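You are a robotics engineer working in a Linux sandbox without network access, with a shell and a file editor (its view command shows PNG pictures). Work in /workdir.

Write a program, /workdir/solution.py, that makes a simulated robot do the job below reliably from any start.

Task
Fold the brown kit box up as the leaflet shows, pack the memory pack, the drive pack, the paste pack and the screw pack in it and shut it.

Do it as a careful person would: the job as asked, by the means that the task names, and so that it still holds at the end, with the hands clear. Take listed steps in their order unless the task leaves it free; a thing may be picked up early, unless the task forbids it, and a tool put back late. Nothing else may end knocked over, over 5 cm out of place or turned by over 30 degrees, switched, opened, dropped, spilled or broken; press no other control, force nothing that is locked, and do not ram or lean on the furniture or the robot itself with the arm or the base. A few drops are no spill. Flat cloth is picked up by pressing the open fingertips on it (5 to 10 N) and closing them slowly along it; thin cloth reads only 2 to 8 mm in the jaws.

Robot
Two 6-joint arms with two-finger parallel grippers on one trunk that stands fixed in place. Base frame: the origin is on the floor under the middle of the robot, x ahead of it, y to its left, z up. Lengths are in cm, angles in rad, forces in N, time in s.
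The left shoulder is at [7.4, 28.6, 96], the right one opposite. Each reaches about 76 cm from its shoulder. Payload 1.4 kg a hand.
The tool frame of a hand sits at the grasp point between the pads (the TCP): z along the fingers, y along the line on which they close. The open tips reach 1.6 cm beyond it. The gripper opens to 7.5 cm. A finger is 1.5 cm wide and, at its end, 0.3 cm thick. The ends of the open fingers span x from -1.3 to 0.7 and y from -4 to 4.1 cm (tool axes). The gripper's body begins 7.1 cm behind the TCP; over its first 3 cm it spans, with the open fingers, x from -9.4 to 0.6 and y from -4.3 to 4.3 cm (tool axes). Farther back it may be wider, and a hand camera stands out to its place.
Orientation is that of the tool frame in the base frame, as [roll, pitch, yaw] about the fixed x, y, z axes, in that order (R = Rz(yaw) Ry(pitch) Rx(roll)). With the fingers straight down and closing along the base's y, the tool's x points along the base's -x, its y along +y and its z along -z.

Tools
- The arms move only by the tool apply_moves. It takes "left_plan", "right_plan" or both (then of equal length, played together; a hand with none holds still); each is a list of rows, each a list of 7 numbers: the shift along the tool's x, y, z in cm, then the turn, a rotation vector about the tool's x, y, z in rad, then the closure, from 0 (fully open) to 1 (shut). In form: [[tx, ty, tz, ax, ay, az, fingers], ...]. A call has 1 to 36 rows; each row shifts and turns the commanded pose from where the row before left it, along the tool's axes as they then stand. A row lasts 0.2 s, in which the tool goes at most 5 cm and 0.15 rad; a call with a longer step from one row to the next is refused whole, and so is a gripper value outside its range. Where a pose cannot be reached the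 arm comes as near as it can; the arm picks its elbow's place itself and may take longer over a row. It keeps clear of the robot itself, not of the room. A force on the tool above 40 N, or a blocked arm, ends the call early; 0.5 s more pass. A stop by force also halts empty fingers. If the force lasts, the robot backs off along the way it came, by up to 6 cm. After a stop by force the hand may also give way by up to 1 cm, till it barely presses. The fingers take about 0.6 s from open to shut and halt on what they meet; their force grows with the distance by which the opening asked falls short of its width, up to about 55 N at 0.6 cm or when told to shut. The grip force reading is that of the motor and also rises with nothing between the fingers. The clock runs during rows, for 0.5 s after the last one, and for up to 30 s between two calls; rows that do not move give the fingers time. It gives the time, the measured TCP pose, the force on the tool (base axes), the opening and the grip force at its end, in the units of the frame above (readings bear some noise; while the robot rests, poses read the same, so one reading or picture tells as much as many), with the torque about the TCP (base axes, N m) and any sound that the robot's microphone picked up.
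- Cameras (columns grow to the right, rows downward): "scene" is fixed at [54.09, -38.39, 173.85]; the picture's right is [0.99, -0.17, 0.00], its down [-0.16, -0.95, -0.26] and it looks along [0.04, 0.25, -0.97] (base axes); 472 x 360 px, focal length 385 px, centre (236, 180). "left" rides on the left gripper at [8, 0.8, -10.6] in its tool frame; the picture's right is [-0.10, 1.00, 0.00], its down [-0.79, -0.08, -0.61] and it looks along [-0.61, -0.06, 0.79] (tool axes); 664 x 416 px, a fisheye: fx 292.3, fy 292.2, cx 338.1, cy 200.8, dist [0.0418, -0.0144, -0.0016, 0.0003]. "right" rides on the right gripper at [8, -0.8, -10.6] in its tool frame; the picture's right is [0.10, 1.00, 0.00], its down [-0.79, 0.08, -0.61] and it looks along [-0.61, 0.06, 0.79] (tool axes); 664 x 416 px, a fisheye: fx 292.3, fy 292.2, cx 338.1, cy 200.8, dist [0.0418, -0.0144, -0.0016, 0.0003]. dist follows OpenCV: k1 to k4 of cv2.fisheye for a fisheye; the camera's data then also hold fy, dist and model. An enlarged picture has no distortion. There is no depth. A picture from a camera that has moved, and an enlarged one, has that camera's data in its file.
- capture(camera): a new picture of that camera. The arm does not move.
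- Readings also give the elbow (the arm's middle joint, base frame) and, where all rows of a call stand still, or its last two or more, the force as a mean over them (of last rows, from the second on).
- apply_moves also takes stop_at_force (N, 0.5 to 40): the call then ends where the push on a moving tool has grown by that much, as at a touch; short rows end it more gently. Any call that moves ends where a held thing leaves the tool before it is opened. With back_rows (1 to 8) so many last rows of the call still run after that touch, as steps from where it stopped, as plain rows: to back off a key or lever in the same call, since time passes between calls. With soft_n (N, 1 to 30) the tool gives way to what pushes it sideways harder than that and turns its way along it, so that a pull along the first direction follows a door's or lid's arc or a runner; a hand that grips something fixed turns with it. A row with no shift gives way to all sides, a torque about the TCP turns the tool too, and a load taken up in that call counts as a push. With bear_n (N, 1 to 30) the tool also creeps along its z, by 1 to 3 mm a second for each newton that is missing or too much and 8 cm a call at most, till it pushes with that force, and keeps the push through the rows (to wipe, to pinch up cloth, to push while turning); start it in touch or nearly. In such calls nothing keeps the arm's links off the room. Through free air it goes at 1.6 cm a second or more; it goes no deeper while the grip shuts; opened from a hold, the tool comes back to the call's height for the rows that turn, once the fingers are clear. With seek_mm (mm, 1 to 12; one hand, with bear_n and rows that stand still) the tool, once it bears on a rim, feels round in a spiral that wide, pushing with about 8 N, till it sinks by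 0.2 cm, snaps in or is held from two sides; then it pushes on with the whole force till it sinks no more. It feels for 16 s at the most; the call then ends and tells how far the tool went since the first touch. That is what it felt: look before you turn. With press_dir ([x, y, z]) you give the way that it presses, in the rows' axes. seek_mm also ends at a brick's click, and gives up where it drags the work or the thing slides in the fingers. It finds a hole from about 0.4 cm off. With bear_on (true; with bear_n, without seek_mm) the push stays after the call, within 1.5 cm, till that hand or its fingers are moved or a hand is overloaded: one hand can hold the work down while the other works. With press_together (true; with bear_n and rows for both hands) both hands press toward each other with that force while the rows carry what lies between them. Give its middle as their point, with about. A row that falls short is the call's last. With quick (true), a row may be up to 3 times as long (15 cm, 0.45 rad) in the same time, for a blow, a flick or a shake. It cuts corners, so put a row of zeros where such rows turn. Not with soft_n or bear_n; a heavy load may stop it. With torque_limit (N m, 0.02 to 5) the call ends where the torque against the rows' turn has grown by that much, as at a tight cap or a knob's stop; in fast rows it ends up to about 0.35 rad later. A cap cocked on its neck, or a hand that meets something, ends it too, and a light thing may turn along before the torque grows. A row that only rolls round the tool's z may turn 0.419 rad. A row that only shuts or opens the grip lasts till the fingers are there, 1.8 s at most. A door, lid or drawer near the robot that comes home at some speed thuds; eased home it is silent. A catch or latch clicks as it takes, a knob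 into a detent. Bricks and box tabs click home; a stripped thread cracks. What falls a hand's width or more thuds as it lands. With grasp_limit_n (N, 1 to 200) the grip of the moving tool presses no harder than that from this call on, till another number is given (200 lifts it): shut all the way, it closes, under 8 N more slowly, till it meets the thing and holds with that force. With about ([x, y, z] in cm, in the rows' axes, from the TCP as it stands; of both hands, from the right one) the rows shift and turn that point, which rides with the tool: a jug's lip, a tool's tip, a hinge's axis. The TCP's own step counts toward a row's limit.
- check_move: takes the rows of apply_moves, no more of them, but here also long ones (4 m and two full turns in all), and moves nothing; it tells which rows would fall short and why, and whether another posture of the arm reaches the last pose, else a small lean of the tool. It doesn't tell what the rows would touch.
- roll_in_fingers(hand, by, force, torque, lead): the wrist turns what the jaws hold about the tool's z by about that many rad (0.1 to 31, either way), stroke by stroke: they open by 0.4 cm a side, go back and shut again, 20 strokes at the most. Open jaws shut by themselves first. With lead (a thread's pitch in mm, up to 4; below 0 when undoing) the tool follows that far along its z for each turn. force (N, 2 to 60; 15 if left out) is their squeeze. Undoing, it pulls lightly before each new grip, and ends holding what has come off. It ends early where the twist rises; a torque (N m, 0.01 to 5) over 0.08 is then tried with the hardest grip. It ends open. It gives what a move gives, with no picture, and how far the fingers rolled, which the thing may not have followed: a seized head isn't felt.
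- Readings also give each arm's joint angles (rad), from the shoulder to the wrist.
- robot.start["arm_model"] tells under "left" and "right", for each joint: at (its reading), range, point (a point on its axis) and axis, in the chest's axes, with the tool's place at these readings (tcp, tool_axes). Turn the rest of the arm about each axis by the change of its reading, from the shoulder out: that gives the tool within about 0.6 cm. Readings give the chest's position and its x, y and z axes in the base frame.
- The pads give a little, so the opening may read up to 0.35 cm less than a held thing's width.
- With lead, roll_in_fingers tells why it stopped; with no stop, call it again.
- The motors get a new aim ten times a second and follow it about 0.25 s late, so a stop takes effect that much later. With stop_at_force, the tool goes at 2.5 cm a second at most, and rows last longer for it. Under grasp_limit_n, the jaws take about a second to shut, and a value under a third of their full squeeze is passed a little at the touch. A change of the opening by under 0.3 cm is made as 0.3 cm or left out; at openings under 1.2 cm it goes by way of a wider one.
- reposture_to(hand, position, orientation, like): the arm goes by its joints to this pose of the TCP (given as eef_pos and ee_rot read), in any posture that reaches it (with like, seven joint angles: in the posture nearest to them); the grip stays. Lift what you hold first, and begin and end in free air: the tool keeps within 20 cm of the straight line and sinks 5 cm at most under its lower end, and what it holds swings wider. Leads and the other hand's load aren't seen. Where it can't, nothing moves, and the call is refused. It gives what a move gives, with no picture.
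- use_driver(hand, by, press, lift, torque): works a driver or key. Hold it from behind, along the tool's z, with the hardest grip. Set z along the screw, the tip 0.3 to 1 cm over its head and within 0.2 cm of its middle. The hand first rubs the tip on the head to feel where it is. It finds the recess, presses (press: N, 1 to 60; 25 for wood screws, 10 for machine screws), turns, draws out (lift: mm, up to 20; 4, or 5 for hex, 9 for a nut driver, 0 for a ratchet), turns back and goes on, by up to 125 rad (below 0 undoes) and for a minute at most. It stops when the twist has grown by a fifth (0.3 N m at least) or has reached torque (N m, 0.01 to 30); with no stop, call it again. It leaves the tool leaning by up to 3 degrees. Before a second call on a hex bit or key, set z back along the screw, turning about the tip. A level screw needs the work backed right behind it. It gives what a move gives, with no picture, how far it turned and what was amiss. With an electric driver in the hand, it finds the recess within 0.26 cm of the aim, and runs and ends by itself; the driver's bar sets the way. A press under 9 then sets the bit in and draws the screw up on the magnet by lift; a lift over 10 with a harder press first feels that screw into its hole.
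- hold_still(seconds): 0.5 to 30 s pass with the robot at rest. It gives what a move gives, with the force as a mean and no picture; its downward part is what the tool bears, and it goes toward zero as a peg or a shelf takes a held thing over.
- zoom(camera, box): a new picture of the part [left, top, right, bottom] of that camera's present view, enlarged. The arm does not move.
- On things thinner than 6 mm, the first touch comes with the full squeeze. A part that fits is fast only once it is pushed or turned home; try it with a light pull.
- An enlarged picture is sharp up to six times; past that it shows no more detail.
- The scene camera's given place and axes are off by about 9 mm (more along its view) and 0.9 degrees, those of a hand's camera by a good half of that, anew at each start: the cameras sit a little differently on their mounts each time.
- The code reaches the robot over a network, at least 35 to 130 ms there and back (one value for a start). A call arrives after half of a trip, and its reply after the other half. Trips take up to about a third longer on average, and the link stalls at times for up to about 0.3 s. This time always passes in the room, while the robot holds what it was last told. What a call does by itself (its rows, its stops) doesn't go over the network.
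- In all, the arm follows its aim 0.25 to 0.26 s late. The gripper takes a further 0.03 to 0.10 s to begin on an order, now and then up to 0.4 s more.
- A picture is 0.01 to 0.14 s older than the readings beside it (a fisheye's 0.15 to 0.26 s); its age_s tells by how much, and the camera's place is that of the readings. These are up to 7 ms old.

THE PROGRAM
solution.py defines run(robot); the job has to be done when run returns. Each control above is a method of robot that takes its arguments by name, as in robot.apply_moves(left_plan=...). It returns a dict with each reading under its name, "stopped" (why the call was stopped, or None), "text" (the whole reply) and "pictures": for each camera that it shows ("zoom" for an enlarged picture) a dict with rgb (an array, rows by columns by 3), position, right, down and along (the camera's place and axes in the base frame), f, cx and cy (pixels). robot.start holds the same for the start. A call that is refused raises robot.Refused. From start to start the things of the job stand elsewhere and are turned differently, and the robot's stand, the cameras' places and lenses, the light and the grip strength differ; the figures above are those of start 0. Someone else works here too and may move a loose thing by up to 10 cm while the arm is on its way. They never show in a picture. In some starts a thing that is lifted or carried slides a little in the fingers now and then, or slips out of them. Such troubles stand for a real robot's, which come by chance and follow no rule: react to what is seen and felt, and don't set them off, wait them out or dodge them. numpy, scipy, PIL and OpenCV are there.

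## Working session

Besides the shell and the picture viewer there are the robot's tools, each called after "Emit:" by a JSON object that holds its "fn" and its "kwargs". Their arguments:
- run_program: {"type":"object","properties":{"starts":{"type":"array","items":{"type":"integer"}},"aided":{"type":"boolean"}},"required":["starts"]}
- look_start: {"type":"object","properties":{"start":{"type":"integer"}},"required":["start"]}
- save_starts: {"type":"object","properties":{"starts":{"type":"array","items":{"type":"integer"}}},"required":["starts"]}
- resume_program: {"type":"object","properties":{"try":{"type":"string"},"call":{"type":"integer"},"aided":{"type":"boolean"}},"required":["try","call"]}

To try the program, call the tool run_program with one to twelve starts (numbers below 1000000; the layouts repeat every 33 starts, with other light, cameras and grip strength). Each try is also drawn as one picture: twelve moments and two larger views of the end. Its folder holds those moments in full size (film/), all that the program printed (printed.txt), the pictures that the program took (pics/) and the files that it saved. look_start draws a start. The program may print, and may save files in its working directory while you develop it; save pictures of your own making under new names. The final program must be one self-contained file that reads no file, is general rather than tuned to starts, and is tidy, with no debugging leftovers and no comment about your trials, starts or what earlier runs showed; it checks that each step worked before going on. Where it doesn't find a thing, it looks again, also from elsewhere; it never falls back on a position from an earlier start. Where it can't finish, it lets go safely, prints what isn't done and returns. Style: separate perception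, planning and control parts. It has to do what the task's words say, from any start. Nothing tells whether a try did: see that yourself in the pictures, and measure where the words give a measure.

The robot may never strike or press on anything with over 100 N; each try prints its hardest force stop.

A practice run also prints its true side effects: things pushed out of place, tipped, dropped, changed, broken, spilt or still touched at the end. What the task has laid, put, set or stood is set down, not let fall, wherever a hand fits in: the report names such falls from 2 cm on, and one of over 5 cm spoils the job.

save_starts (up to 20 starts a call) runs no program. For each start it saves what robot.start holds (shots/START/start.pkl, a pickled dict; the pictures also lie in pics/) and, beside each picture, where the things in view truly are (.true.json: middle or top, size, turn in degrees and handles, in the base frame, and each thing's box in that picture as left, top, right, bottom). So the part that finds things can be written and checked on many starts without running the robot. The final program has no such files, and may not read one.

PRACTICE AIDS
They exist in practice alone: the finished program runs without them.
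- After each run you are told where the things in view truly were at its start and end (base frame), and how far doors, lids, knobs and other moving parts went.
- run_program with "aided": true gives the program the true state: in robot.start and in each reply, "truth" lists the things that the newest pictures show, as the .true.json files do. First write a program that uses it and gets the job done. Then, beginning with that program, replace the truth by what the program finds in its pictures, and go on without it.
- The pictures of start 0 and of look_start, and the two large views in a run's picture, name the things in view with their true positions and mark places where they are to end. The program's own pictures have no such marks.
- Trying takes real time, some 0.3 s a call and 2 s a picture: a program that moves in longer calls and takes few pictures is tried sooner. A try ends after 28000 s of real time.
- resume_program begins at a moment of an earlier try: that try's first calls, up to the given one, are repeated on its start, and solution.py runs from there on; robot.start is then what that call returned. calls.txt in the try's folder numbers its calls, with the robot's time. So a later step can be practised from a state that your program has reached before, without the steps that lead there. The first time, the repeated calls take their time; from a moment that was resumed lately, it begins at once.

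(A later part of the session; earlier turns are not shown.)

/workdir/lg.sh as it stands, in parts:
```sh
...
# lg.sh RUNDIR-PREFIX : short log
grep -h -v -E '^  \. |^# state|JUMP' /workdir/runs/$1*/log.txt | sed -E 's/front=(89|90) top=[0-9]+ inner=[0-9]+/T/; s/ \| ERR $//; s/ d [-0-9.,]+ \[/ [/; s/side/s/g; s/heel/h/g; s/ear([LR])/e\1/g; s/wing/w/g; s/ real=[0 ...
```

```bash
cd /workdir; for s in 0 65 36; do echo "== $s"; awk '/TASK fold front/{p=1} /TASK fold wing/{p=0} p' runs/070_start$s/log.txt | grep -v -E "^#|check|\. near|\. hold|\. under|\. rests" | sed -E 's/^  \. //; s/side/s/g; s/heel/h/g; s/ear([LR])/e\1/g; s/ real=[0-9]+//; s/front/F/g; s/inner/in/g' | cut -c1-170 | tail -32; done
```

```text
== 0
over m 0.1,0.3,0.1 f -0.8,0.4,0.6 [38.9,6.0,15] F=83
away m -0.2,-0.1,-0.0 f 0.5,0.6,-0.6 [38.9,6.0,15] F=46
through m -0.1,-0.1,-0.0 f 0.4,0.6,-0.6 [38.9,6.0,15] F=46
 look507 0.45 d -0.1,0.1,-0.6 [38.9,6.0,15] F=46 lid=19 sL=85 eL=90 hL=89 sR=85 eR=89 hR=86 | ERR F-5 top+7 in+3
TASK tuck the in wall in right cost 1.4 z -0.0,0.3,-1.0 hold -0.0,3.5,-8.0 t=874
~ m -0.1,0.3,0.0 f 0.5,-0.2,1.2 [38.9,6.0,15] F=76 top=4 in=3 sL=85 eL=90 sR=85 eR=89
~ m -0.0,-0.4,-0.1 f 0.5,0.9,0.1 [38.9,6.0,15] F=88 top=4 in=3 sL=85 eL=90 sR=85 eR=89
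~ m -0.0,0.1,-0.1 f 0.1,2.3,-0.5 [38.9,6.0,15] F=91 top=11 in=9 sL=85 eL=90 sR=85 eR=90
~ m 0.1,-0.7,-0.3 f -0.2,4.7,-2.3 [38.9,6.0,15] F=91 top=19 in=12 sL=84 eL=104 sR=85 eR=105
~ m 0.1,-0.3,-0.2 f -0.5,3.5,-2.3 [38.9,6.0,15] F=92 top=43 in=12 sL=84 eL=105 sR=85 eR=106
~ m 0.0,-0.6,0.1 f -0.8,5.5,-4.3 [38.9,6.0,15] F=91 top=68 in=11 sL=84 eL=103 sR=84 eR=104
over m 0.0,-0.6,0.1 f -0.8,5.5,-4.3 [38.9,6.0,15] F=91 top=68 in=11 sL=84 eL=103 sR=84 eR=104
  !! 904.1 531 stopped in row 9 (right hand): the force on the tool passed its limit at 40 N (the readings are from after the stop); the commanded pose is now the 
down m 0.0,0.0,0.0 f 0.5,-0.1,1.7 [38.9,6.1,15] F=90 top=97 in=56 sL=90 eL=90 sR=90 eR=90
away m -0.3,0.1,-0.3 f 0.2,-0.2,1.2 [39.2,5.7,15] F=66 top=63 in=32 sL=85 eL=89 sR=86 eR=89
  NOT THROUGH m -0.2,0.0,-0.3 f 0.2,-0.2,1.1 [39.2,5.7,15] F=65 top=63 in=32 sL=85 eL=89 sR=85 eR=89
 look540 0.30 d -0.1,0.1,-0.1 [39.1,6.0,15] F=52 top=54 in=29 lid=21 sL=85 eL=89 hL=89 sR=85 eR=89 hR=86 | ERR F+38 top+26 in+69 sL+5 sR+5
TASK press the F wall home left cost 0.0 z -0.0,0.0,-1.0 None t=919
home m -0.7,2.4,-4.0 f -0.3,0.4,0.7 [39.1,5.9,15] F=44 top=53 in=29 sL=85 eL=89 sR=85 eR=89
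away m 0.2,0.3,-0.2 f -0.4,-0.5,0.6 [39.1,5.9,15] F=44 top=53 in=29 sL=85 eL=89 sR=85 eR=89
through m 0.2,0.3,-0.2 f -0.4,-0.5,0.6 [39.1,5.9,15] F=44 top=53 in=29 sL=85 eL=89 sR=85 eR=89
 look555 0.29 d -0.0,0.1,-0.2 [39.1,5.9,15] F=44 top=53 in=29 lid=21 sL=85 eL=89 hL=89 sR=85 eR=89 hR=86 | ERR F+46 top+27 in+69 sL+5 sR+5
TASK press the F wall home left cost 0.9 z -0.2,0.0,-1.0 None t=940
home m -0.3,1.9,-3.5 f 0.5,0.2,-1.7 [39.2,5.9,15] F=35 top=78 in=40 sL=85 eL=89 sR=85 eR=89
away m -0.0,0.2,-0.3 f -0.0,0.1,0.8 [39.2,5.9,15] F=41 top=54 in=29 sL=85 eL=89 sR=85 eR=89
through m -0.0,0.2,-0.3 f -0.0,0.1,0.8 [39.2,5.9,15] F=41 top=54 in=29 sL=85 eL=89 sR=85 eR=89
 look569 0.29 d -0.0,0.1,0.0 [39.2,5.9,15] F=41 top=54 in=29 lid=21 sL=85 eL=89 hL=89 sR=85 eR=89 hR=86 | ERR F+49 top+26 in+69 sL+5 sR+5
move 30.0,10.0,-70.0 via 30.0,10.0,-70.0 pinch {'l': [9.0, 0.0]}
  JUMP 576 apply_moves ['left_plan'] [39.1, 5.9, 74.2] 16.0 -> [30.5, 10.2, 74.2] -70.0
through m -0.1,0.0,0.0 f 0.1,0.1,-0.3 [30.5,10.2,-70] F=42 top=54 in=29 sL=85 eL=89 sR=86 eR=89
 look583 0.23 d -0.1,0.1,-0.4 [30.5,10.2,-70] F=42 top=54 in=29 lid=21 sL=85 eL=89 hL=89 sR=86 eR=89 hR=86 | ERR F+48 top+26 in+69 sL+5 sR+4
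 look588 0.24 d -0.1,0.1,-0.3 [30.5,10.2,-70] F=42 top=54 in=29 lid=21 sL=85 eL=89 hL=89 sR=86 eR=89 hR=86 | ERR F+48 top+26 in+69 sL+5 wingL+3 sR+4
== 65
~ m -0.0,-0.1,0.0 f -0.3,1.6,1.8 [36.3,12.7,5] F=60
~ m -0.1,0.0,0.2 f -0.2,1.6,1.0 [36.3,12.7,5] F=72
~ m -0.1,0.1,0.1 f -0.2,1.3,0.6 [36.3,12.7,5] F=84
over m -0.1,0.2,0.2 f -0.1,1.1,0.8 [36.3,12.7,5] F=85
away m 0.1,-0.0,-0.1 f 0.1,0.0,0.3 [36.3,12.7,5] F=47
through m 0.1,-0.0,-0.1 f 0.1,0.0,0.3 [36.3,12.7,5] F=47
 look423 0.48 d 0.0,0.3,-0.5 [36.3,12.7,5] F=47 lid=19 sL=87 eL=90 hL=87 sR=90 eR=90 hR=86 | ERR 
TASK tuck the in wall in right cost 1.4 z 0.2,0.3,-1.0 hold -0.0,3.5,-8.0 t=779
 look432 0.45 d 0.0,0.2,-0.6 [36.3,12.7,5] F=47 lid=19 sL=87 eL=90 hL=87 sR=90 eR=90 hR=86 | ERR 
TASK tuck the in wall in right cost 2.4 z 0.2,0.3,-1.0 hold 0.0,3.5,-8.1 t=793
~ m 0.1,0.3,0.2 f -0.0,0.2,0.6 [36.4,12.7,5] F=74 top=3 in=2 sL=87 eL=90 sR=90 eR=90
~ m -0.0,-0.4,-0.2 f -0.2,1.8,-0.3 [36.4,12.7,5] F=87 top=3 in=3 sL=87 eL=90 sR=90 eR=90
~ m 0.0,-0.1,-0.2 f -0.4,3.5,-1.5 [36.4,12.7,5] F=91 top=13 in=11 sL=87 eL=90 sR=90 eR=90
~ m -0.0,-0.2,-0.1 f -0.3,2.8,-3.3 [36.4,12.7,5] F=91 top=32 in=13 sL=87 eL=90 sR=90 eR=90
~ m -0.1,-0.3,0.0 f -0.2,2.1,-4.7 [36.4,12.7,5] F=91 top=48 in=13 sL=87 eL=91 sR=90 eR=90
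~ m -0.1,-0.2,-0.4 f -0.5,1.4,-1.7 [36.4,12.7,5] F=91 top=85 in=8 sL=89 eL=92 sR=90 eR=91
over m -0.1,-0.2,-0.4 f -0.5,1.4,-1.7 [36.4,12.7,5] F=91 top=85 in=8 sL=89 eL=92 sR=90 eR=91
down m -0.3,-0.2,-0.3 f 0.2,-0.2,-6.4 [36.4,12.6,5] F=90 top=97 in=54 sL=90 eL=90 sR=90 eR=90
home m -0.2,-0.3,-0.3 f 0.2,-0.3,-6.3 [36.4,12.6,5] F=90 top=80 in=99 sL=89 eL=90 sR=90 eR=90
away m 0.2,-0.3,-0.2 f -0.1,0.2,0.3 [36.4,12.6,5] F=90 top=80 in=99 sL=89 eL=90 sR=90 eR=90
through m 0.2,-0.3,-0.2 f -0.1,0.2,0.3 [36.5,12.6,5] F=90 top=80 in=99 sL=89 eL=90 sR=90 eR=90
 look459 0.43 d -0.2,0.3,-0.7 [36.5,12.6,5] F=90 top=80 in=99 lid=19 sL=89 eL=90 hL=87 sR=90 eR=90 hR=86 | ERR 
TASK press the F wall home left cost 0.0 z -0.0,0.0,-1.0 None t=839
  !! 851.6 468 heard: click, click']
home m -0.0,0.0,-0.1 f -0.1,-0.1,-12.6 [36.5,12.6,5] F=90 top=84 in=96 sL=89 eL=90 sR=90 eR=90
away m -0.1,0.1,-0.1 f 0.3,-0.2,0.4 [36.5,12.6,5] F=89 top=84 in=95 sL=89 eL=90 sR=90 eR=90
through m -0.1,0.1,-0.1 f 0.3,-0.2,0.4 [36.5,12.6,5] F=89 top=84 in=95 sL=89 eL=90 sR=90 eR=90
 look474 0.48 d -0.1,0.2,-0.5 [36.5,12.6,5] F=89 top=84 in=95 lid=19 sL=89 eL=90 hL=87 sR=90 eR=90 hR=86 | ERR top-4 wingL+4
move 30.0,10.0,-70.0 via 30.0,10.0,-70.0 pinch {'l': [9.0, -2.0]}
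  JUMP 481 apply_moves ['left_plan'] [36.5, 12.6, 74.2] 5.0 -> [30.4, 10.0, 74.2] -69.0
through m 0.0,-0.1,-0.0 f 0.0,0.1,0.2 [30.4,10.0,-69] F=89 top=84 in=95 sL=89 eL=90 sR=90 eR=90
 look488 0.46 d 0.1,0.1,-0.5 [30.4,10.0,-69] F=89 top=84 in=95 lid=19 sL=89 eL=90 hL=87 sR=90 eR=90 hR=86 | ERR top-4
== 36
~ m 0.0,-0.1,-0.1 f 0.1,1.7,-0.2 [33.3,16.6,21] F=81
over m -0.1,0.0,-0.3 f -0.1,0.8,0.5 [33.3,16.6,21] F=83
away m 0.2,0.2,-0.0 f -1.0,-1.3,1.0 [33.3,16.6,21] F=46
through m 0.3,0.2,0.0 f -1.0,-1.3,1.0 [33.3,16.6,21] F=46
 look451 0.42 d -0.1,0.2,0.1 [33.3,16.6,21] F=46 lid=21 sL=87 eL=90 hL=90 sR=89 eR=89 hR=80 | ERR wingL+4 wingR+3
move 34.0,10.0,-7.0 via 34.0,10.0,-7.0 pinch {'l': [9.0, -0.0]}
  JUMP 458 apply_moves ['left_plan'] [33.2, 16.5, 74.2] 22.0 -> [33.2, 10.1, 74.2] -6.0
through m -0.0,-0.2,0.0 f 0.2,0.1,-0.4 [33.2,10.1,-7] F=46
 look465 0.45 d -0.1,0.0,0.1 [33.2,10.1,-7] F=46 lid=22 sL=87 eL=90 hL=90 sR=89 eR=89 hR=80 | ERR 
TASK tuck the in wall in right cost 1.2 z -0.0,0.3,-1.0 hold 0.0,3.5,-8.0 t=843
~ m -0.0,0.4,0.2 f 0.5,0.2,0.7 [33.2,10.1,-7] F=73 top=3 in=2 sL=87 eL=90 sR=89 eR=89
~ m 0.0,-0.3,-0.3 f 0.2,1.3,1.5 [33.2,10.1,-7] F=86 top=4 in=3 sL=87 eL=90 sR=89 eR=89
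~ m -0.0,0.0,-0.1 f 0.1,2.7,0.5 [33.2,10.1,-7] F=91 top=11 in=9 sL=87 eL=90 sR=89 eR=90
~ m -0.1,-0.2,0.1 f 0.2,3.7,-2.9 [33.2,10.1,-7] F=91 top=27 in=13 sL=87 eL=90 sR=89 eR=90
~ m 0.1,-0.1,0.0 f 0.1,2.5,-4.4 [33.2,10.1,-7] F=91 top=48 in=13 sL=87 eL=90 sR=89 eR=90
~ m -0.0,-0.3,-0.3 f -0.1,2.2,-2.8 [33.2,10.1,-7] F=91 top=82 in=10 sL=89 eL=92 sR=89 eR=91
over m -0.0,-0.3,-0.3 f -0.1,2.2,-2.8 [33.2,10.1,-7] F=91 top=82 in=10 sL=89 eL=92 sR=89 eR=91
down m 0.1,0.0,-0.3 f 0.1,-0.3,-6.2 [33.2,10.1,-7] F=90 top=98 in=55 sL=90 eL=90 sR=90 eR=90
home m 0.2,-0.1,-0.3 f -0.3,-0.3,-5.7 [33.3,10.1,-6] F=90 top=78 in=102 sL=89 eL=90 sR=89 eR=90
away m 0.2,-0.4,-0.3 f -0.5,-0.2,0.7 [33.3,10.1,-6] F=90 top=78 in=100 sL=89 eL=90 sR=89 eR=90
through m 0.2,-0.4,-0.3 f -0.5,-0.1,0.5 [33.3,10.1,-6] F=90 top=78 in=100 sL=89 eL=90 sR=89 eR=90
 look494 0.42 d -0.2,0.1,-0.6 [33.3,10.1,-6] F=90 top=78 in=100 lid=22 sL=89 eL=90 hL=89 sR=89 eR=90 hR=80 | ERR 
TASK press the F wall home left cost 0.0 z -0.0,0.0,-1.0 None t=888
  !! 901.3 503 heard: click, click']
home m 0.2,-0.1,-0.1 f -0.2,0.0,-12.2 [33.3,10.1,-6] F=90 top=80 in=98 sL=89 eL=90 sR=89 eR=90
away m 0.0,-0.0,0.0 f 0.3,-0.1,-0.6 [33.3,10.1,-6] F=90 top=80 in=98 sL=89 eL=90 sR=89 eR=90
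through m 0.0,-0.0,0.0 f 0.3,-0.1,-0.6 [33.3,10.1,-6] F=90 top=80 in=98 sL=89 eL=90 sR=89 eR=90
 look509 0.43 d -0.2,0.2,-0.6 [33.3,10.1,-6] F=90 top=80 in=98 lid=22 sL=89 eL=90 hL=89 sR=89 eR=90 hR=80 | ERR 
move 30.0,10.0,-49.0 via 30.0,10.0,-49.0 pinch {'l': [9.0, -0.0]}
  JUMP 516 apply_moves ['left_plan'] [32.9, 10.1, 74.2] -6.0 -> [29.1, 10.1, 74.2] -48.0
through m -0.0,-0.0,-0.0 f 0.2,-0.1,-0.5 [29.1,10.1,-48] F=90 top=80 in=98 sL=89 eL=90 sR=90 eR=90
 look523 0.43 d -0.1,-0.0,-0.7 [29.1,10.1,-48] F=90 top=80 in=98 lid=22 sL=89 eL=90 hL=89 sR=90 eR=90 hR=80 | ERR 
```

```bash
cd /workdir; sed -n '/^def loose_folds/,/^def find_pack/p' src/30_perception.py | head -190
```

```text
def loose_folds(angles):
    """The creases whose angles have to be measured: not those locked or hidden, nor the back wall's while it is fresh."""
    if lid_down(angles):
        return ["back", "lid"]
    locked = TUCKED if angles["top"] == TUCKED["top"] else ()
    return [name for name in HINGES if name not in locked and (name != "back" or angles[name])]


def fit(views, guess, reaches, box_spread, angle_spread, view_spread):
    """Draws the model's edges onto those in the pictures, searching ever fewer pixels across them.

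    The box's pose, its loose folds and each camera's pose may stray by their spreads. Gives the fitted
    sighting, and for each view its camera's shift and turn with how firmly these are fixed.
    """
    loose = loose_folds(guess.angles)
    spread = np.r_[box_spread * np.array([1, 1, 0.05]), [angle_spread if name in loose else FIXED for name in HINGES],
                   np.tile(np.repeat(view_spread, 3), len(views))]
    own, x, moved = 3 + len(HINGES), np.zeros(len(spread)), [copy.copy(view) for view in views]
    pivots = [pivot(view) for view in views]

    def sighting(x):
        return Sighting(guess.box @ pose([x[0], x[1], 0], rz(x[2])),
                        {name: guess.angles[name] + change * (name in loose) for name, change in zip(HINGES, x[3:own])})

    for reach in reaches:
        poses, rows, misses, weights = panel_poses(sighting(x)), [], [], []
        slopes = np.array([(panel_poses(sighting(x + step)) - poses) / 1e-4 if free else 0 * poses
                           for step, free in zip(1e-4 * np.eye(len(x))[:own], spread > 1e-5)])
        for n, view in enumerate(moved):
            twist = x[own + 6 * n:own + 6 * n + 6]
            view.pose = pose(pivots[n] + twist[:3], turn(twist[3:])) @ pose(-pivots[n]) @ views[n].pose
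            edges = visible_edges(view, poses)
            response, known = edge_response(view, edges, reach + 1)
            best = 1 + np.where(known, response - 0.15 * np.linspace(-1, 1, 2 * reach + 3) ** 2, -1)[:, 1:-1].argmax(1)
            before, peak, after = (response[np.arange(len(best)), best + k] for k in (-1, 0, 1))
            misses.append(best - reach - 1 + np.clip((after - before) / np.maximum(4 * peak - 2 * before - 2 * after, 1e-3), -0.5, 0.5))
            weights.append(known[np.arange(len(best)), best] * np.clip(3 * (peak - 0.35), 0, 1) * np.where(edges.rim, 1, 0.6))
            pull = np.stack([((view.project(edges.point + d) - edges.pixel) * edges.normal).sum(1) for d in np.eye(3) / 100], 1) * 100
            row = np.zeros((len(pull), len(x)))
            row[:, :own] = (spot(slopes[:, edges.panel], edges.flat) * pull).sum(-1).T
            row[:, own + 6 * n:own + 6 * n + 6] = -np.c_[pull, np.cross(edges.point - pivots[n], pull)]
            rows.append(row)
        rows, misses, weights, step = np.vstack(rows) * spread, np.concatenate(misses), np.concatenate(weights) / 4, 0 * x
        for scale in np.geomspace(max(reach, 3), 1 + reach / 8, 5):
            weighted = rows.T * weights / (1 + ((misses - rows @ step) / scale) ** 2) ** 2
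            firmness = weighted @ rows
            step = np.linalg.solve(firmness + np.eye(len(x)), weighted @ misses - x / spread)
        x = x + step * spread
    firmness = firmness / np.outer(spread, spread)
    return sighting(x), [(view.pose, firmness[k:k + 6, k:k + 6]) for view, k in zip(moved, range(own, len(x), 6))]


CELL = 0.5
GRID = np.stack(np.meshgrid(np.arange(0, 100, CELL), np.arange(-70, 80, CELL), [TABLE], indexing="ij"), -1)[:, :, 0]


def on_table(eye, points):
    return eye + (points - eye) * ((eye[2] - TABLE) / (eye[2] - points[..., 2]))[..., None]


def locate(views, guess, yaws, within):
    """The pose at which the card's outline, folded as guessed, best covers the brown in the pictures."""
    plans = [view.at((view.card * 1.0 - view.table - 0.3 * (1 - view.known)), GRID[::2, ::2]) for view in views]
    plans, corner = [np.pad(plan, 30) for plan in plans], GRID[0, 0]
    far = norm(GRID[::2, ::2] - guess.box[:3, 3]) > within
    best = (-np.inf, None)
    for yaw in yaws:
        poses, cover = panel_poses(guess._replace(box=guess.box @ pose(R=rz(yaw)))), 0
        for view, plan in zip(views, plans):
            shape = np.zeros((61, 61), np.float32)
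            for T, name in zip(poses, NAMES):
                outline = on_table(view.eye, apply(T, np.pad(PANELS[name].outline, ((0, 0), (0, 1))))) - guess.box[:3, 3]
                cv2.fillPoly(shape, [np.int32((outline[:, 1::-1] + 30) * 16)], 1, shift=4)
            cover = cover + cv2.matchTemplate(plan, shape, cv2.TM_CCORR)
        cell = np.unravel_index(np.where(far, -np.inf, cover).argmax(), cover.shape)
        if cover[cell] > best[0]:
            best = (cover[cell], pose(corner + [*cell, 0], guess.box[:3, :3] @ rz(yaw)))
    return guess._replace(box=best[1])


def scan(views, sighting, name):
    """The sighting with this crease at the angle that suits the pictures best."""
    angles = np.arange(0.1, 112, 1.5) if name in ("back", "lid", "front") else np.arange(-32 * (name in EARS), 112, 4) + 0.1
    options = [sighting._replace(angles={**sighting.angles, name: a}) for a in (sighting.angles[name], *angles)]
    scores = np.array([panel_scores(views, option)[0].sum() for option in options])
    scores[0] += 2
    return options[scores.argmax()]


CALIBRATED = (0.1, 0.004)


def refine(views, guess):
    """Fits the box from a guess, and seeks the angle of each panel that does not show where it should."""
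    found = fit(views, guess, (22, 14, 8, 5), 2, 2, CALIBRATED)[0]
    for name in loose_folds(guess.angles):
        score, count = panel_scores(views, found)[:, [NAMES.index(member) for member in family(name)]]
        if score[0] < 0.2 * count[0] + 1 and score.sum() < 0.3 * count.sum() + 1:
            found = fit(views, scan(views, found, name), (5,), 0.5, 2, CALIBRATED)[0]
    return fit(views, found, (6, 4, 3), 0.5, 3, CALIBRATED)[0]


def track(views, guesses):
    """The sighting that suits the pictures best, and how well; a box that is far from its guessed place is sought."""
    def best(options):
        return max(((agreement(views, found), found) for found in options), key=lambda option: option[0])

    rough = best(fit(views, guess, (22, 14, 8, 5), 2, 5, CALIBRATED)[0] for guess in guesses)
    if rough[0] < 0.22:
        sought = [locate(views, locate(views, guess, rad(np.arange(-60, 61, 6)), 20), rad(np.arange(-6, 7, 2)), 5)
                  for guess in guesses]
        rough = best([rough[1]] + [fit(views, guess, (22, 14, 8, 5), 2, 5, CALIBRATED)[0] for guess in sought])
    return best([refine(views, rough[1])])


# ======================================================================== perception: the arms' errors

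ERROR_SPREAD = np.r_[0.012, 0.018, 0.012, [0.04] * 3, 1.2, 0.5, 0.4, [0.4] * 3, [0.007] * 3]


def resect(view, box, spread):
    """Where the camera stood as seen from the flat blank, with a matrix that weighs a shift and turn from there."""
    guess = Sighting(box, FLAT)
    own = copy.copy(view)
    if spread[0] > 0.5:
        own.pose = box @ inv(locate([view], guess, rad(np.arange(-9, 10, 3)), 8).box) @ view.pose
    (camera, firmness), = fit([own], guess, (24, 16, 10, 6, 4, 3), FIXED, FIXED, spread)[1]
    own.pose = camera
    if agreement([own], guess) < 0.25:
        return None
    doubt = np.linalg.inv(firmness + 1e-3 * np.eye(6)) + np.diag(np.repeat([0.07, 0.003], 3) ** 2)
    return inv(box) @ camera, np.linalg.cholesky(np.linalg.inv(doubt)).T


def adjust(fixes, arms, box):
    """Sets the arms' errors so that the cameras stand where they were found from the blank; gives the blank's pose."""
    def unpack(x):
        return box @ pose([x[0], x[1], 0], rz(x[2])), dict(zip(SIDES, x[3:].reshape(2, -1) * ERROR_SPREAD))

    def misses(x):
        blank, errors = unpack(x)
        rows = [x[:3] / 5, x[3:]]
        for view, camera, weights in fixes:
            D = view.placed(errors[view.arm.side]) @ inv(blank @ camera)
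            rows.append(weights @ np.r_[spot(D, tips[view]) - tips[view], turn_vec(D[:3, :3])])
        return np.concatenate(rows)

    tips = {view: pivot(view) for view, _, _ in fixes}
    start = np.concatenate([np.zeros(3)] + [arms[side].errors / ERROR_SPREAD for side in SIDES])
    blank, errors = unpack(least_squares(misses, start, loss="soft_l1", f_scale=2, max_nfev=12).x)
    for side in SIDES:
        arms[side].errors = errors[side]
    for view, _, _ in fixes:
        view.pose = view.placed(view.arm.errors)
    return blank


# ======================================================================== perception: the packs and the table

def pack_colour(view, name):
    """How much each pixel has the pack's colour, from 0 to 1."""
    def above(layer, least, span=0.4):
        return np.clip((layer - least) / span, 0, 1)

    warm, tint = view.warm, view.tint
    if name == "drive":
        return (0.35 * above(-warm, 0.05, 0.3) + 0.65 * above(-warm, 0.08 - view.table_warm, 0.3)) * above(-tint, -0.7, 0.3)
    if name == "memory":
        return above(-tint, 0.1) * above(warm, 0.1)
    return above(tint, 0.3) * (above(warm, 0.35) if name == "screw" else above(-warm, -0.75))


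def block_outline(size):
    """Points round the top of a block, and the level way out from each."""
    points, outs = [], []
    for axis, sign in itertools.product((0, 1), (1, -1)):
        along = np.linspace(-1, 1, int(size[1 - axis] / 0.8) + 2) * (size[1 - axis] / 2 - 0.4)
        points.append(np.eye(3)[axis] * sign * size[axis] / 2 + np.outer(along, np.eye(3)[1 - axis]) + size[2] / 2 * UP)
        outs.append(np.tile(np.eye(3)[axis] * sign, (len(along), 1)))
    return np.vstack(points), np.vstack(outs)


def outline_match(view, colour, size, poses, band):
    """How well the colour ends, within this band, at the outline of a block at each pose, and how sharp its top's edges are."""
    top, outs = block_outline(size)
    top, outs = apply(poses, top), outs @ np.swapaxes(poses[:, :3, :3], 1, 2)
    foot = top - (((view.eye - top) * outs).sum(-1) > 0)[..., None] * size[2] * poses[:, None, :3, 2]
    ends = [sum(view.at(colour, edge - off * outs) - view.at(colour, edge + off * outs) for off in (0.3 * band, band)) / 2
            for edge in (top, foot)]
    contrast = np.sqrt(view.at(view.contrast, top) @ [1, 0, 1])
```

```bash
cd /workdir; for d in runs/070_* runs/067_*; do awk -v d=$d '/^(TASK|move|CARRY|TRAY)/{t=$0} /passed its limit|was blocked/{s=$0; getline n; print substr(d,6), "|", substr(t,1,48), "|", substr(s,6,48), "|", substr(n,1,55)}' $d/log.txt; done; sed -n '529,534p' runs/070_start0/calls.txt | cut -c1-400
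```

```text
070_start0 | TASK tuck the inner wall in right cost 1.4 z -0. | 904.1 531 stopped in row 9 (right hand): the for |   . down m 0.0,0.0,0.0 f 0.5,-0.1,1.7 [38.9,6.1,15] fro
070_start35 | move 38.0,18.0,-49.0 via 38.0,18.0,-49.0 press { | 273.9 150 stopped in row 4 (left hand): the forc |   NOT THROUGH m -0.3,0.2,-0.0 f 0.4,-0.6,0.3 [37.1,19.9
070_start36 | TASK fold wingL to 166 left cost 1.8 z 0.6,-0.0, | 962.9 532 stopped in row 10 (right hand): the fo |   . hold m 0.6,-0.0,-0.5 f -0.5,-0.5,-5.8 [29.4,9.5,-52
070_start43 | TASK fold sideR to 97 left cost 1.3 z -0.0,-0.2, | 777.3 418 stopped in row 35 (left hand): the arm |   !! 780.0 421 left hand OOR: row 2 (row 2: the arm wou
070_start49 | TASK fold wingR to 166 right cost 2.7 z -0.4,0.7 | 1044.2 603 stopped in row 1 (right hand): the ar |   . over m 0.0,0.0,0.0 f 0.1,-0.5,0.7 [35.3,14.7,-69 TI
070_start56 | TASK fold earL right cost 3.0 z 0.0,0.6,-0.8 hol | 677.1 345 stopped in row 8 (left hand): the forc |   . check363 40/104 d 1.5,-0.5,-2.7
070_start56 | CARRY screw left 0.3 ('0.0,0.0,-0.1', '0.0,0.0,- | 1635.8 860 stopped in row 1 (left hand): the for |   picked 4.33 m 0.0,-0.0,-0.0 f 0.2,0.3,3.5 [35.0,13.8,
070_start58 | TASK lift the lid left cost 2.1 z 0.2,-0.1,-1.0  | 165.7 77 stopped in row 6 (right hand): the forc |   . hold m -0.2,-0.3,-0.3 f 0.3,0.0,-9.9 [39.9,5.9,-35]
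067_start0 | TASK fold wingR to 166 right cost 2.0 z -0.7,0.4 | 1236.8 695 stopped in row 10 (left hand): the fo |   . hold m -0.2,-0.0,-0.5 f -0.1,0.1,-4.4 [30.6,10.5,-7
067_start25 | TASK fold flap to 112 left cost 2.5 z -0.0,-0.6, | 1162.7 663 stopped in row 10 (right hand): the a |   . hold m 0.1,0.2,-0.3 f -0.3,-1.3,-8.1 [31.1,5.7,-15 
067_start7 | TASK tuck the inner wall in right cost 1.3 z 0.0 | 804.6 456 stopped in row 9 (right hand): the for |   . down m 0.0,0.0,0.0 f 0.4,-0.1,1.7 [38.6,6.1,13] fro
529 900.7 s apply_moves
530 901.5 s apply_moves
531 904.1 s apply_moves
532 904.9 s reposture_to
533 905.7 s reposture_to
534 908.0 s apply_moves
```

```bash
cd /workdir; for s in 35 43 56 49 40; do echo "== $s"; awk '/TASK fold wing/{p=1;n=0} /TASK (crease|fold heel|fold flap)/{p=0} p&&/\. ~/{n++; if(n>2)next} p' runs/070_start$s/log.txt | grep -E "TASK|\. under|\. hold|\. ~|\. over" | sed -E 's/^  \. //; s/wing/w/g; s/ real=[0-9]+//' | cut -c1-120 | awk '/TASK/{if(b~/under/)printf "%s",b; b=""} {b=b $0 "\n"} END{if(b~/under/)printf "%s",b}' | head -18; done
```

```text
== 35
TASK fold wL to 166 left cost 1.8 z 0.6,0.0,-0.8 hold -3.5,16.0,-8.9 t=953
under m -0.1,-0.1,-0.0 f 0.5,-0.1,-1.3 [29.5,10.2,-63] 
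hold m 0.6,-0.1,-0.9 f -0.5,-0.2,-7.8 [30.6,9.3,-63 TILT12] wL=3
~ m 0.4,0.4,0.6 f 0.5,-0.7,-1.5 [30.6,9.3,-63 TILT12] wL=3
~ m 0.1,-0.2,0.0 f 0.7,-0.5,-1.9 [30.6,9.3,-63 TILT12] wL=3
over m -0.1,-0.1,-0.2 f -0.2,0.1,1.5 [30.6,9.3,-63 TILT12] wL=3
TASK fold wL to 166 left cost 1.8 z 0.7,-0.0,-0.7 hold 0.0,16.0,-8.9 t=1013
under m 0.1,-0.3,-0.1 f -0.5,-0.1,-0.0 [30.4,9.2,-62] wL=3
hold m 0.4,-0.2,-0.8 f -0.1,-0.3,-7.8 [31.3,8.3,-61 TILT13] wL=23
~ m 0.3,0.0,0.4 f 0.6,-0.5,1.4 [31.2,8.3,-61 TILT13] wL=22
~ m -0.3,0.0,-0.3 f 1.6,-0.5,1.0 [31.2,8.3,-61 TILT13] wL=19
over m -0.1,-0.0,0.2 f 0.9,-0.3,-4.7 [31.4,8.4,-63 TILT12] wL=132
TASK fold wR to 166 right cost 2.3 z -0.4,0.7,-0.6 hold -3.5,19.0,-12.3 t=1173
under m -0.1,0.2,0.3 f 0.2,-0.1,0.2 [30.4,7.9,-53] 
hold m -0.3,0.1,-0.4 f 0.3,-0.4,-12.2 [30.5,8.4,-53 TILT16] wR=28
~ m -0.6,0.3,0.8 f 0.4,-1.2,1.4 [30.5,8.4,-53 TILT16] wR=10
~ m -0.4,-0.2,0.2 f 0.5,-0.2,0.2 [30.5,8.4,-53 TILT16] wR=10
over m 0.1,-0.1,-0.2 f 0.7,-1.3,1.4 [30.5,8.4,-53 TILT16] wR=10
== 43
TASK fold wL to 166 left cost 1.8 z 0.6,-0.0,-0.8 hold -0.0,16.0,-8.9 t=1100
under m -0.1,-0.4,-0.3 f -0.0,-0.1,0.0 [34.8,14.0,-70] 
hold m 0.6,-0.3,-0.9 f -1.3,1.2,-9.2 [35.5,12.8,-70 TILT12] 
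~ m 0.4,-0.1,0.4 f -0.2,-0.2,0.3 [35.5,12.8,-70 TILT12] 
~ m 0.2,-0.4,-0.1 f -0.2,0.1,-0.2 [35.5,12.8,-70 TILT12] 
over m -0.2,-0.0,-0.4 f -0.6,0.1,2.3 [35.5,12.8,-70 TILT12] 
TASK fold wL to 166 left cost 1.8 z 0.6,0.0,-0.8 hold -0.0,16.0,-8.9 t=1164
under m 0.1,-0.2,-0.0 f -0.9,-0.6,0.5 [35.2,12.3,-70] 
hold m 0.7,-0.4,-1.0 f -1.3,1.1,-8.9 [35.5,11.4,-71 TILT12] 
~ m 0.4,0.1,0.5 f -1.2,-0.6,0.6 [35.5,11.4,-71 TILT12] 
~ m -0.1,0.1,-0.1 f -0.7,-0.5,0.1 [35.5,11.4,-71 TILT12] 
over m -0.1,0.0,-0.4 f -1.0,-0.6,2.2 [35.5,11.4,-71 TILT12] 
TASK fold wL to 166 left cost 2.0 z 0.7,0.0,-0.7 hold 0.0,16.0,-8.9 t=1220
under m -0.1,0.0,0.1 f 0.5,0.1,-0.6 [35.3,11.2,-69] 
hold m 0.3,-0.2,-0.4 f -0.6,0.6,-9.2 [35.6,10.8,-70 TILT7] wL=16
~ m 0.3,0.1,0.3 f 0.3,-1.0,1.3 [35.6,10.6,-70 TILT8] wL=14
~ m -0.3,-0.0,-0.4 f 0.9,-0.9,1.0 [35.6,10.6,-70 TILT9] wL=12
over m -0.7,-0.1,-0.3 f 7.2,0.4,0.5 [36.0,10.1,-71 TILT13] wL=80
== 56
TASK fold wL to 166 left cost 1.8 z 0.6,0.0,-0.8 hold -3.5,16.0,-8.9 t=972
under m -0.0,-0.2,-0.2 f -0.4,0.1,0.6 [29.8,9.9,-54] 
hold m 0.3,-0.3,-0.8 f -0.2,-0.3,-8.2 [30.5,9.6,-54 TILT15] 
~ m 0.4,0.1,0.2 f -1.2,-0.5,0.8 [30.5,9.6,-54 TILT15] 
~ m -0.0,-0.4,0.1 f -0.2,0.6,0.2 [30.5,9.6,-54 TILT15] 
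over m -0.3,-0.1,-0.2 f -0.9,0.2,0.8 [30.5,9.6,-54 TILT15] 
TASK fold wL to 166 left cost 1.9 z 0.7,0.0,-0.7 hold -0.0,13.5,-9.5 t=1026
under m 0.0,-0.1,0.0 f 0.0,0.1,-0.3 [30.2,9.6,-55] 
hold m 0.2,-0.2,0.1 f -0.3,0.7,-10.3 [30.4,9.5,-56 TILT3] wL=13
~ m 0.2,0.1,0.4 f 0.7,-0.4,1.4 [30.4,9.5,-56 TILT5] wL=12
~ m -0.3,0.1,-0.4 f 1.6,-0.8,2.8 [30.5,9.5,-56 TILT8] wL=13
over m 0.1,0.0,0.3 f 1.6,1.4,-5.0 [31.0,9.2,-57 TILT17] wL=142
TASK fold wR to 166 right cost 2.2 z -0.4,0.7,-0.6 hold -3.5,19.0,-12.3 t=1182
under m 0.1,-0.1,-0.1 f 0.3,-0.9,0.6 [28.4,18.1,-62] 
hold m -0.3,-0.1,-0.3 f 0.2,-0.1,-12.0 [28.8,18.6,-62 TILT16] wR=26
~ m -0.1,0.5,0.6 f -0.4,-2.0,2.2 [28.8,18.6,-62 TILT16] wR=25
~ m 0.4,0.1,-0.2 f -2.3,-2.4,2.4 [28.8,18.6,-62 TILT16] wR=23
over m -1.0,-0.4,0.2 f 0.4,-1.6,-1.2 [28.8,18.6,-62 TILT16] wR=157
== 49
TASK fold wL to 166 left cost 1.9 z 0.6,-0.0,-0.8 hold -0.0,16.0,-8.9 t=912
under m -0.2,-0.0,-0.0 f 0.5,-0.4,-0.5 [34.1,13.9,-70] 
hold m 0.2,-0.2,-0.4 f -0.0,-0.1,-8.8 [35.7,12.5,-66 TILT17] wL=19
~ m 0.1,0.0,0.1 f 1.7,-0.1,1.8 [35.7,12.5,-66 TILT17] wL=20
~ m -0.2,-0.1,-0.2 f 2.4,-0.0,2.5 [35.6,12.3,-66 TILT17] wL=27
over m 0.0,0.2,0.2 f 2.9,-1.4,-1.1 [35.6,12.3,-66 TILT16] wL=147
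TASK fold wR to 166 right cost 2.2 z -0.4,0.7,-0.6 hold -3.5,13.5,-12.3 t=956
under m -0.0,-0.0,-0.0 f 0.1,-0.1,0.4 [35.2,13.5,-69] 
hold m -0.2,0.2,-0.3 f 0.1,-0.1,-11.2 [35.9,13.9,-68 TILT18] wR=6
~ m -0.4,0.4,0.8 f 1.6,-2.2,1.1 [35.9,13.9,-68 TILT18] wR=6
~ m -0.1,-0.3,-0.2 f 0.5,-0.2,0.8 [35.9,13.9,-68 TILT18] wR=6
over m 0.4,0.1,-0.0 f -0.0,0.1,-0.4 [35.9,13.9,-68 TILT18] wR=6
TASK fold wR to 166 right cost 2.7 z -0.4,0.7,-0.6 hold -3.5,19.0,-8.5 t=1019
under m 0.2,-0.2,-0.2 f -0.3,0.2,-0.2 [35.3,13.7,-67] wR=6
hold m -0.2,-0.1,-0.1 f 0.5,0.2,-9.0 [35.6,14.4,-67 TILT17] wR=22
~ m -0.1,0.2,0.4 f -0.2,-1.2,1.8 [35.5,14.5,-68 TILT17] wR=22
~ m 0.4,-0.1,-0.4 f -1.9,-1.3,2.5 [35.3,14.7,-69 TILT17] wR=22
over m 0.0,0.0,0.0 f 0.1,-0.5,0.7 [35.3,14.7,-69 TILT17] wR=28
== 40
TASK fold wL to 166 left cost 2.3 z 0.6,-0.4,-0.7 hold 0.0,13.5,-9.5 t=897
under m -0.1,-0.1,-0.0 f -0.2,-0.0,-0.4 [41.3,5.5,-21] 
hold m 0.3,0.1,-0.1 f -0.5,-0.3,-8.6 [42.4,5.6,-20 TILT6] wL=15
~ m 0.3,0.1,0.0 f -0.5,0.7,3.6 [42.5,5.6,-20 TILT9] wL=14
~ m -0.3,0.1,-0.3 f 1.5,-0.0,2.8 [42.5,5.6,-20 TILT9] wL=18
over m 0.0,-0.1,0.3 f 4.1,0.5,-1.9 [42.7,5.6,-21 TILT14] wL=154
TASK fold wR to 166 right cost 2.0 z -0.7,0.4,-0.6 hold -0.0,16.0,-8.9 t=982
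under m -0.0,0.0,0.1 f -0.1,0.2,-0.0 [31.1,9.4,-71] 
hold m -0.1,-0.2,-0.3 f -0.5,-0.1,-8.4 [31.5,9.6,-71 TILT14] wR=28
~ m -0.1,0.2,0.2 f -2.0,-0.2,1.9 [31.5,9.6,-71 TILT14] wR=28
~ m 0.4,0.2,-0.1 f -3.1,-0.3,1.5 [31.5,9.6,-71 TILT14] wR=29
over m -0.4,0.0,0.2 f -3.0,0.3,-0.9 [31.5,9.6,-71 TILT14] wR=161
```

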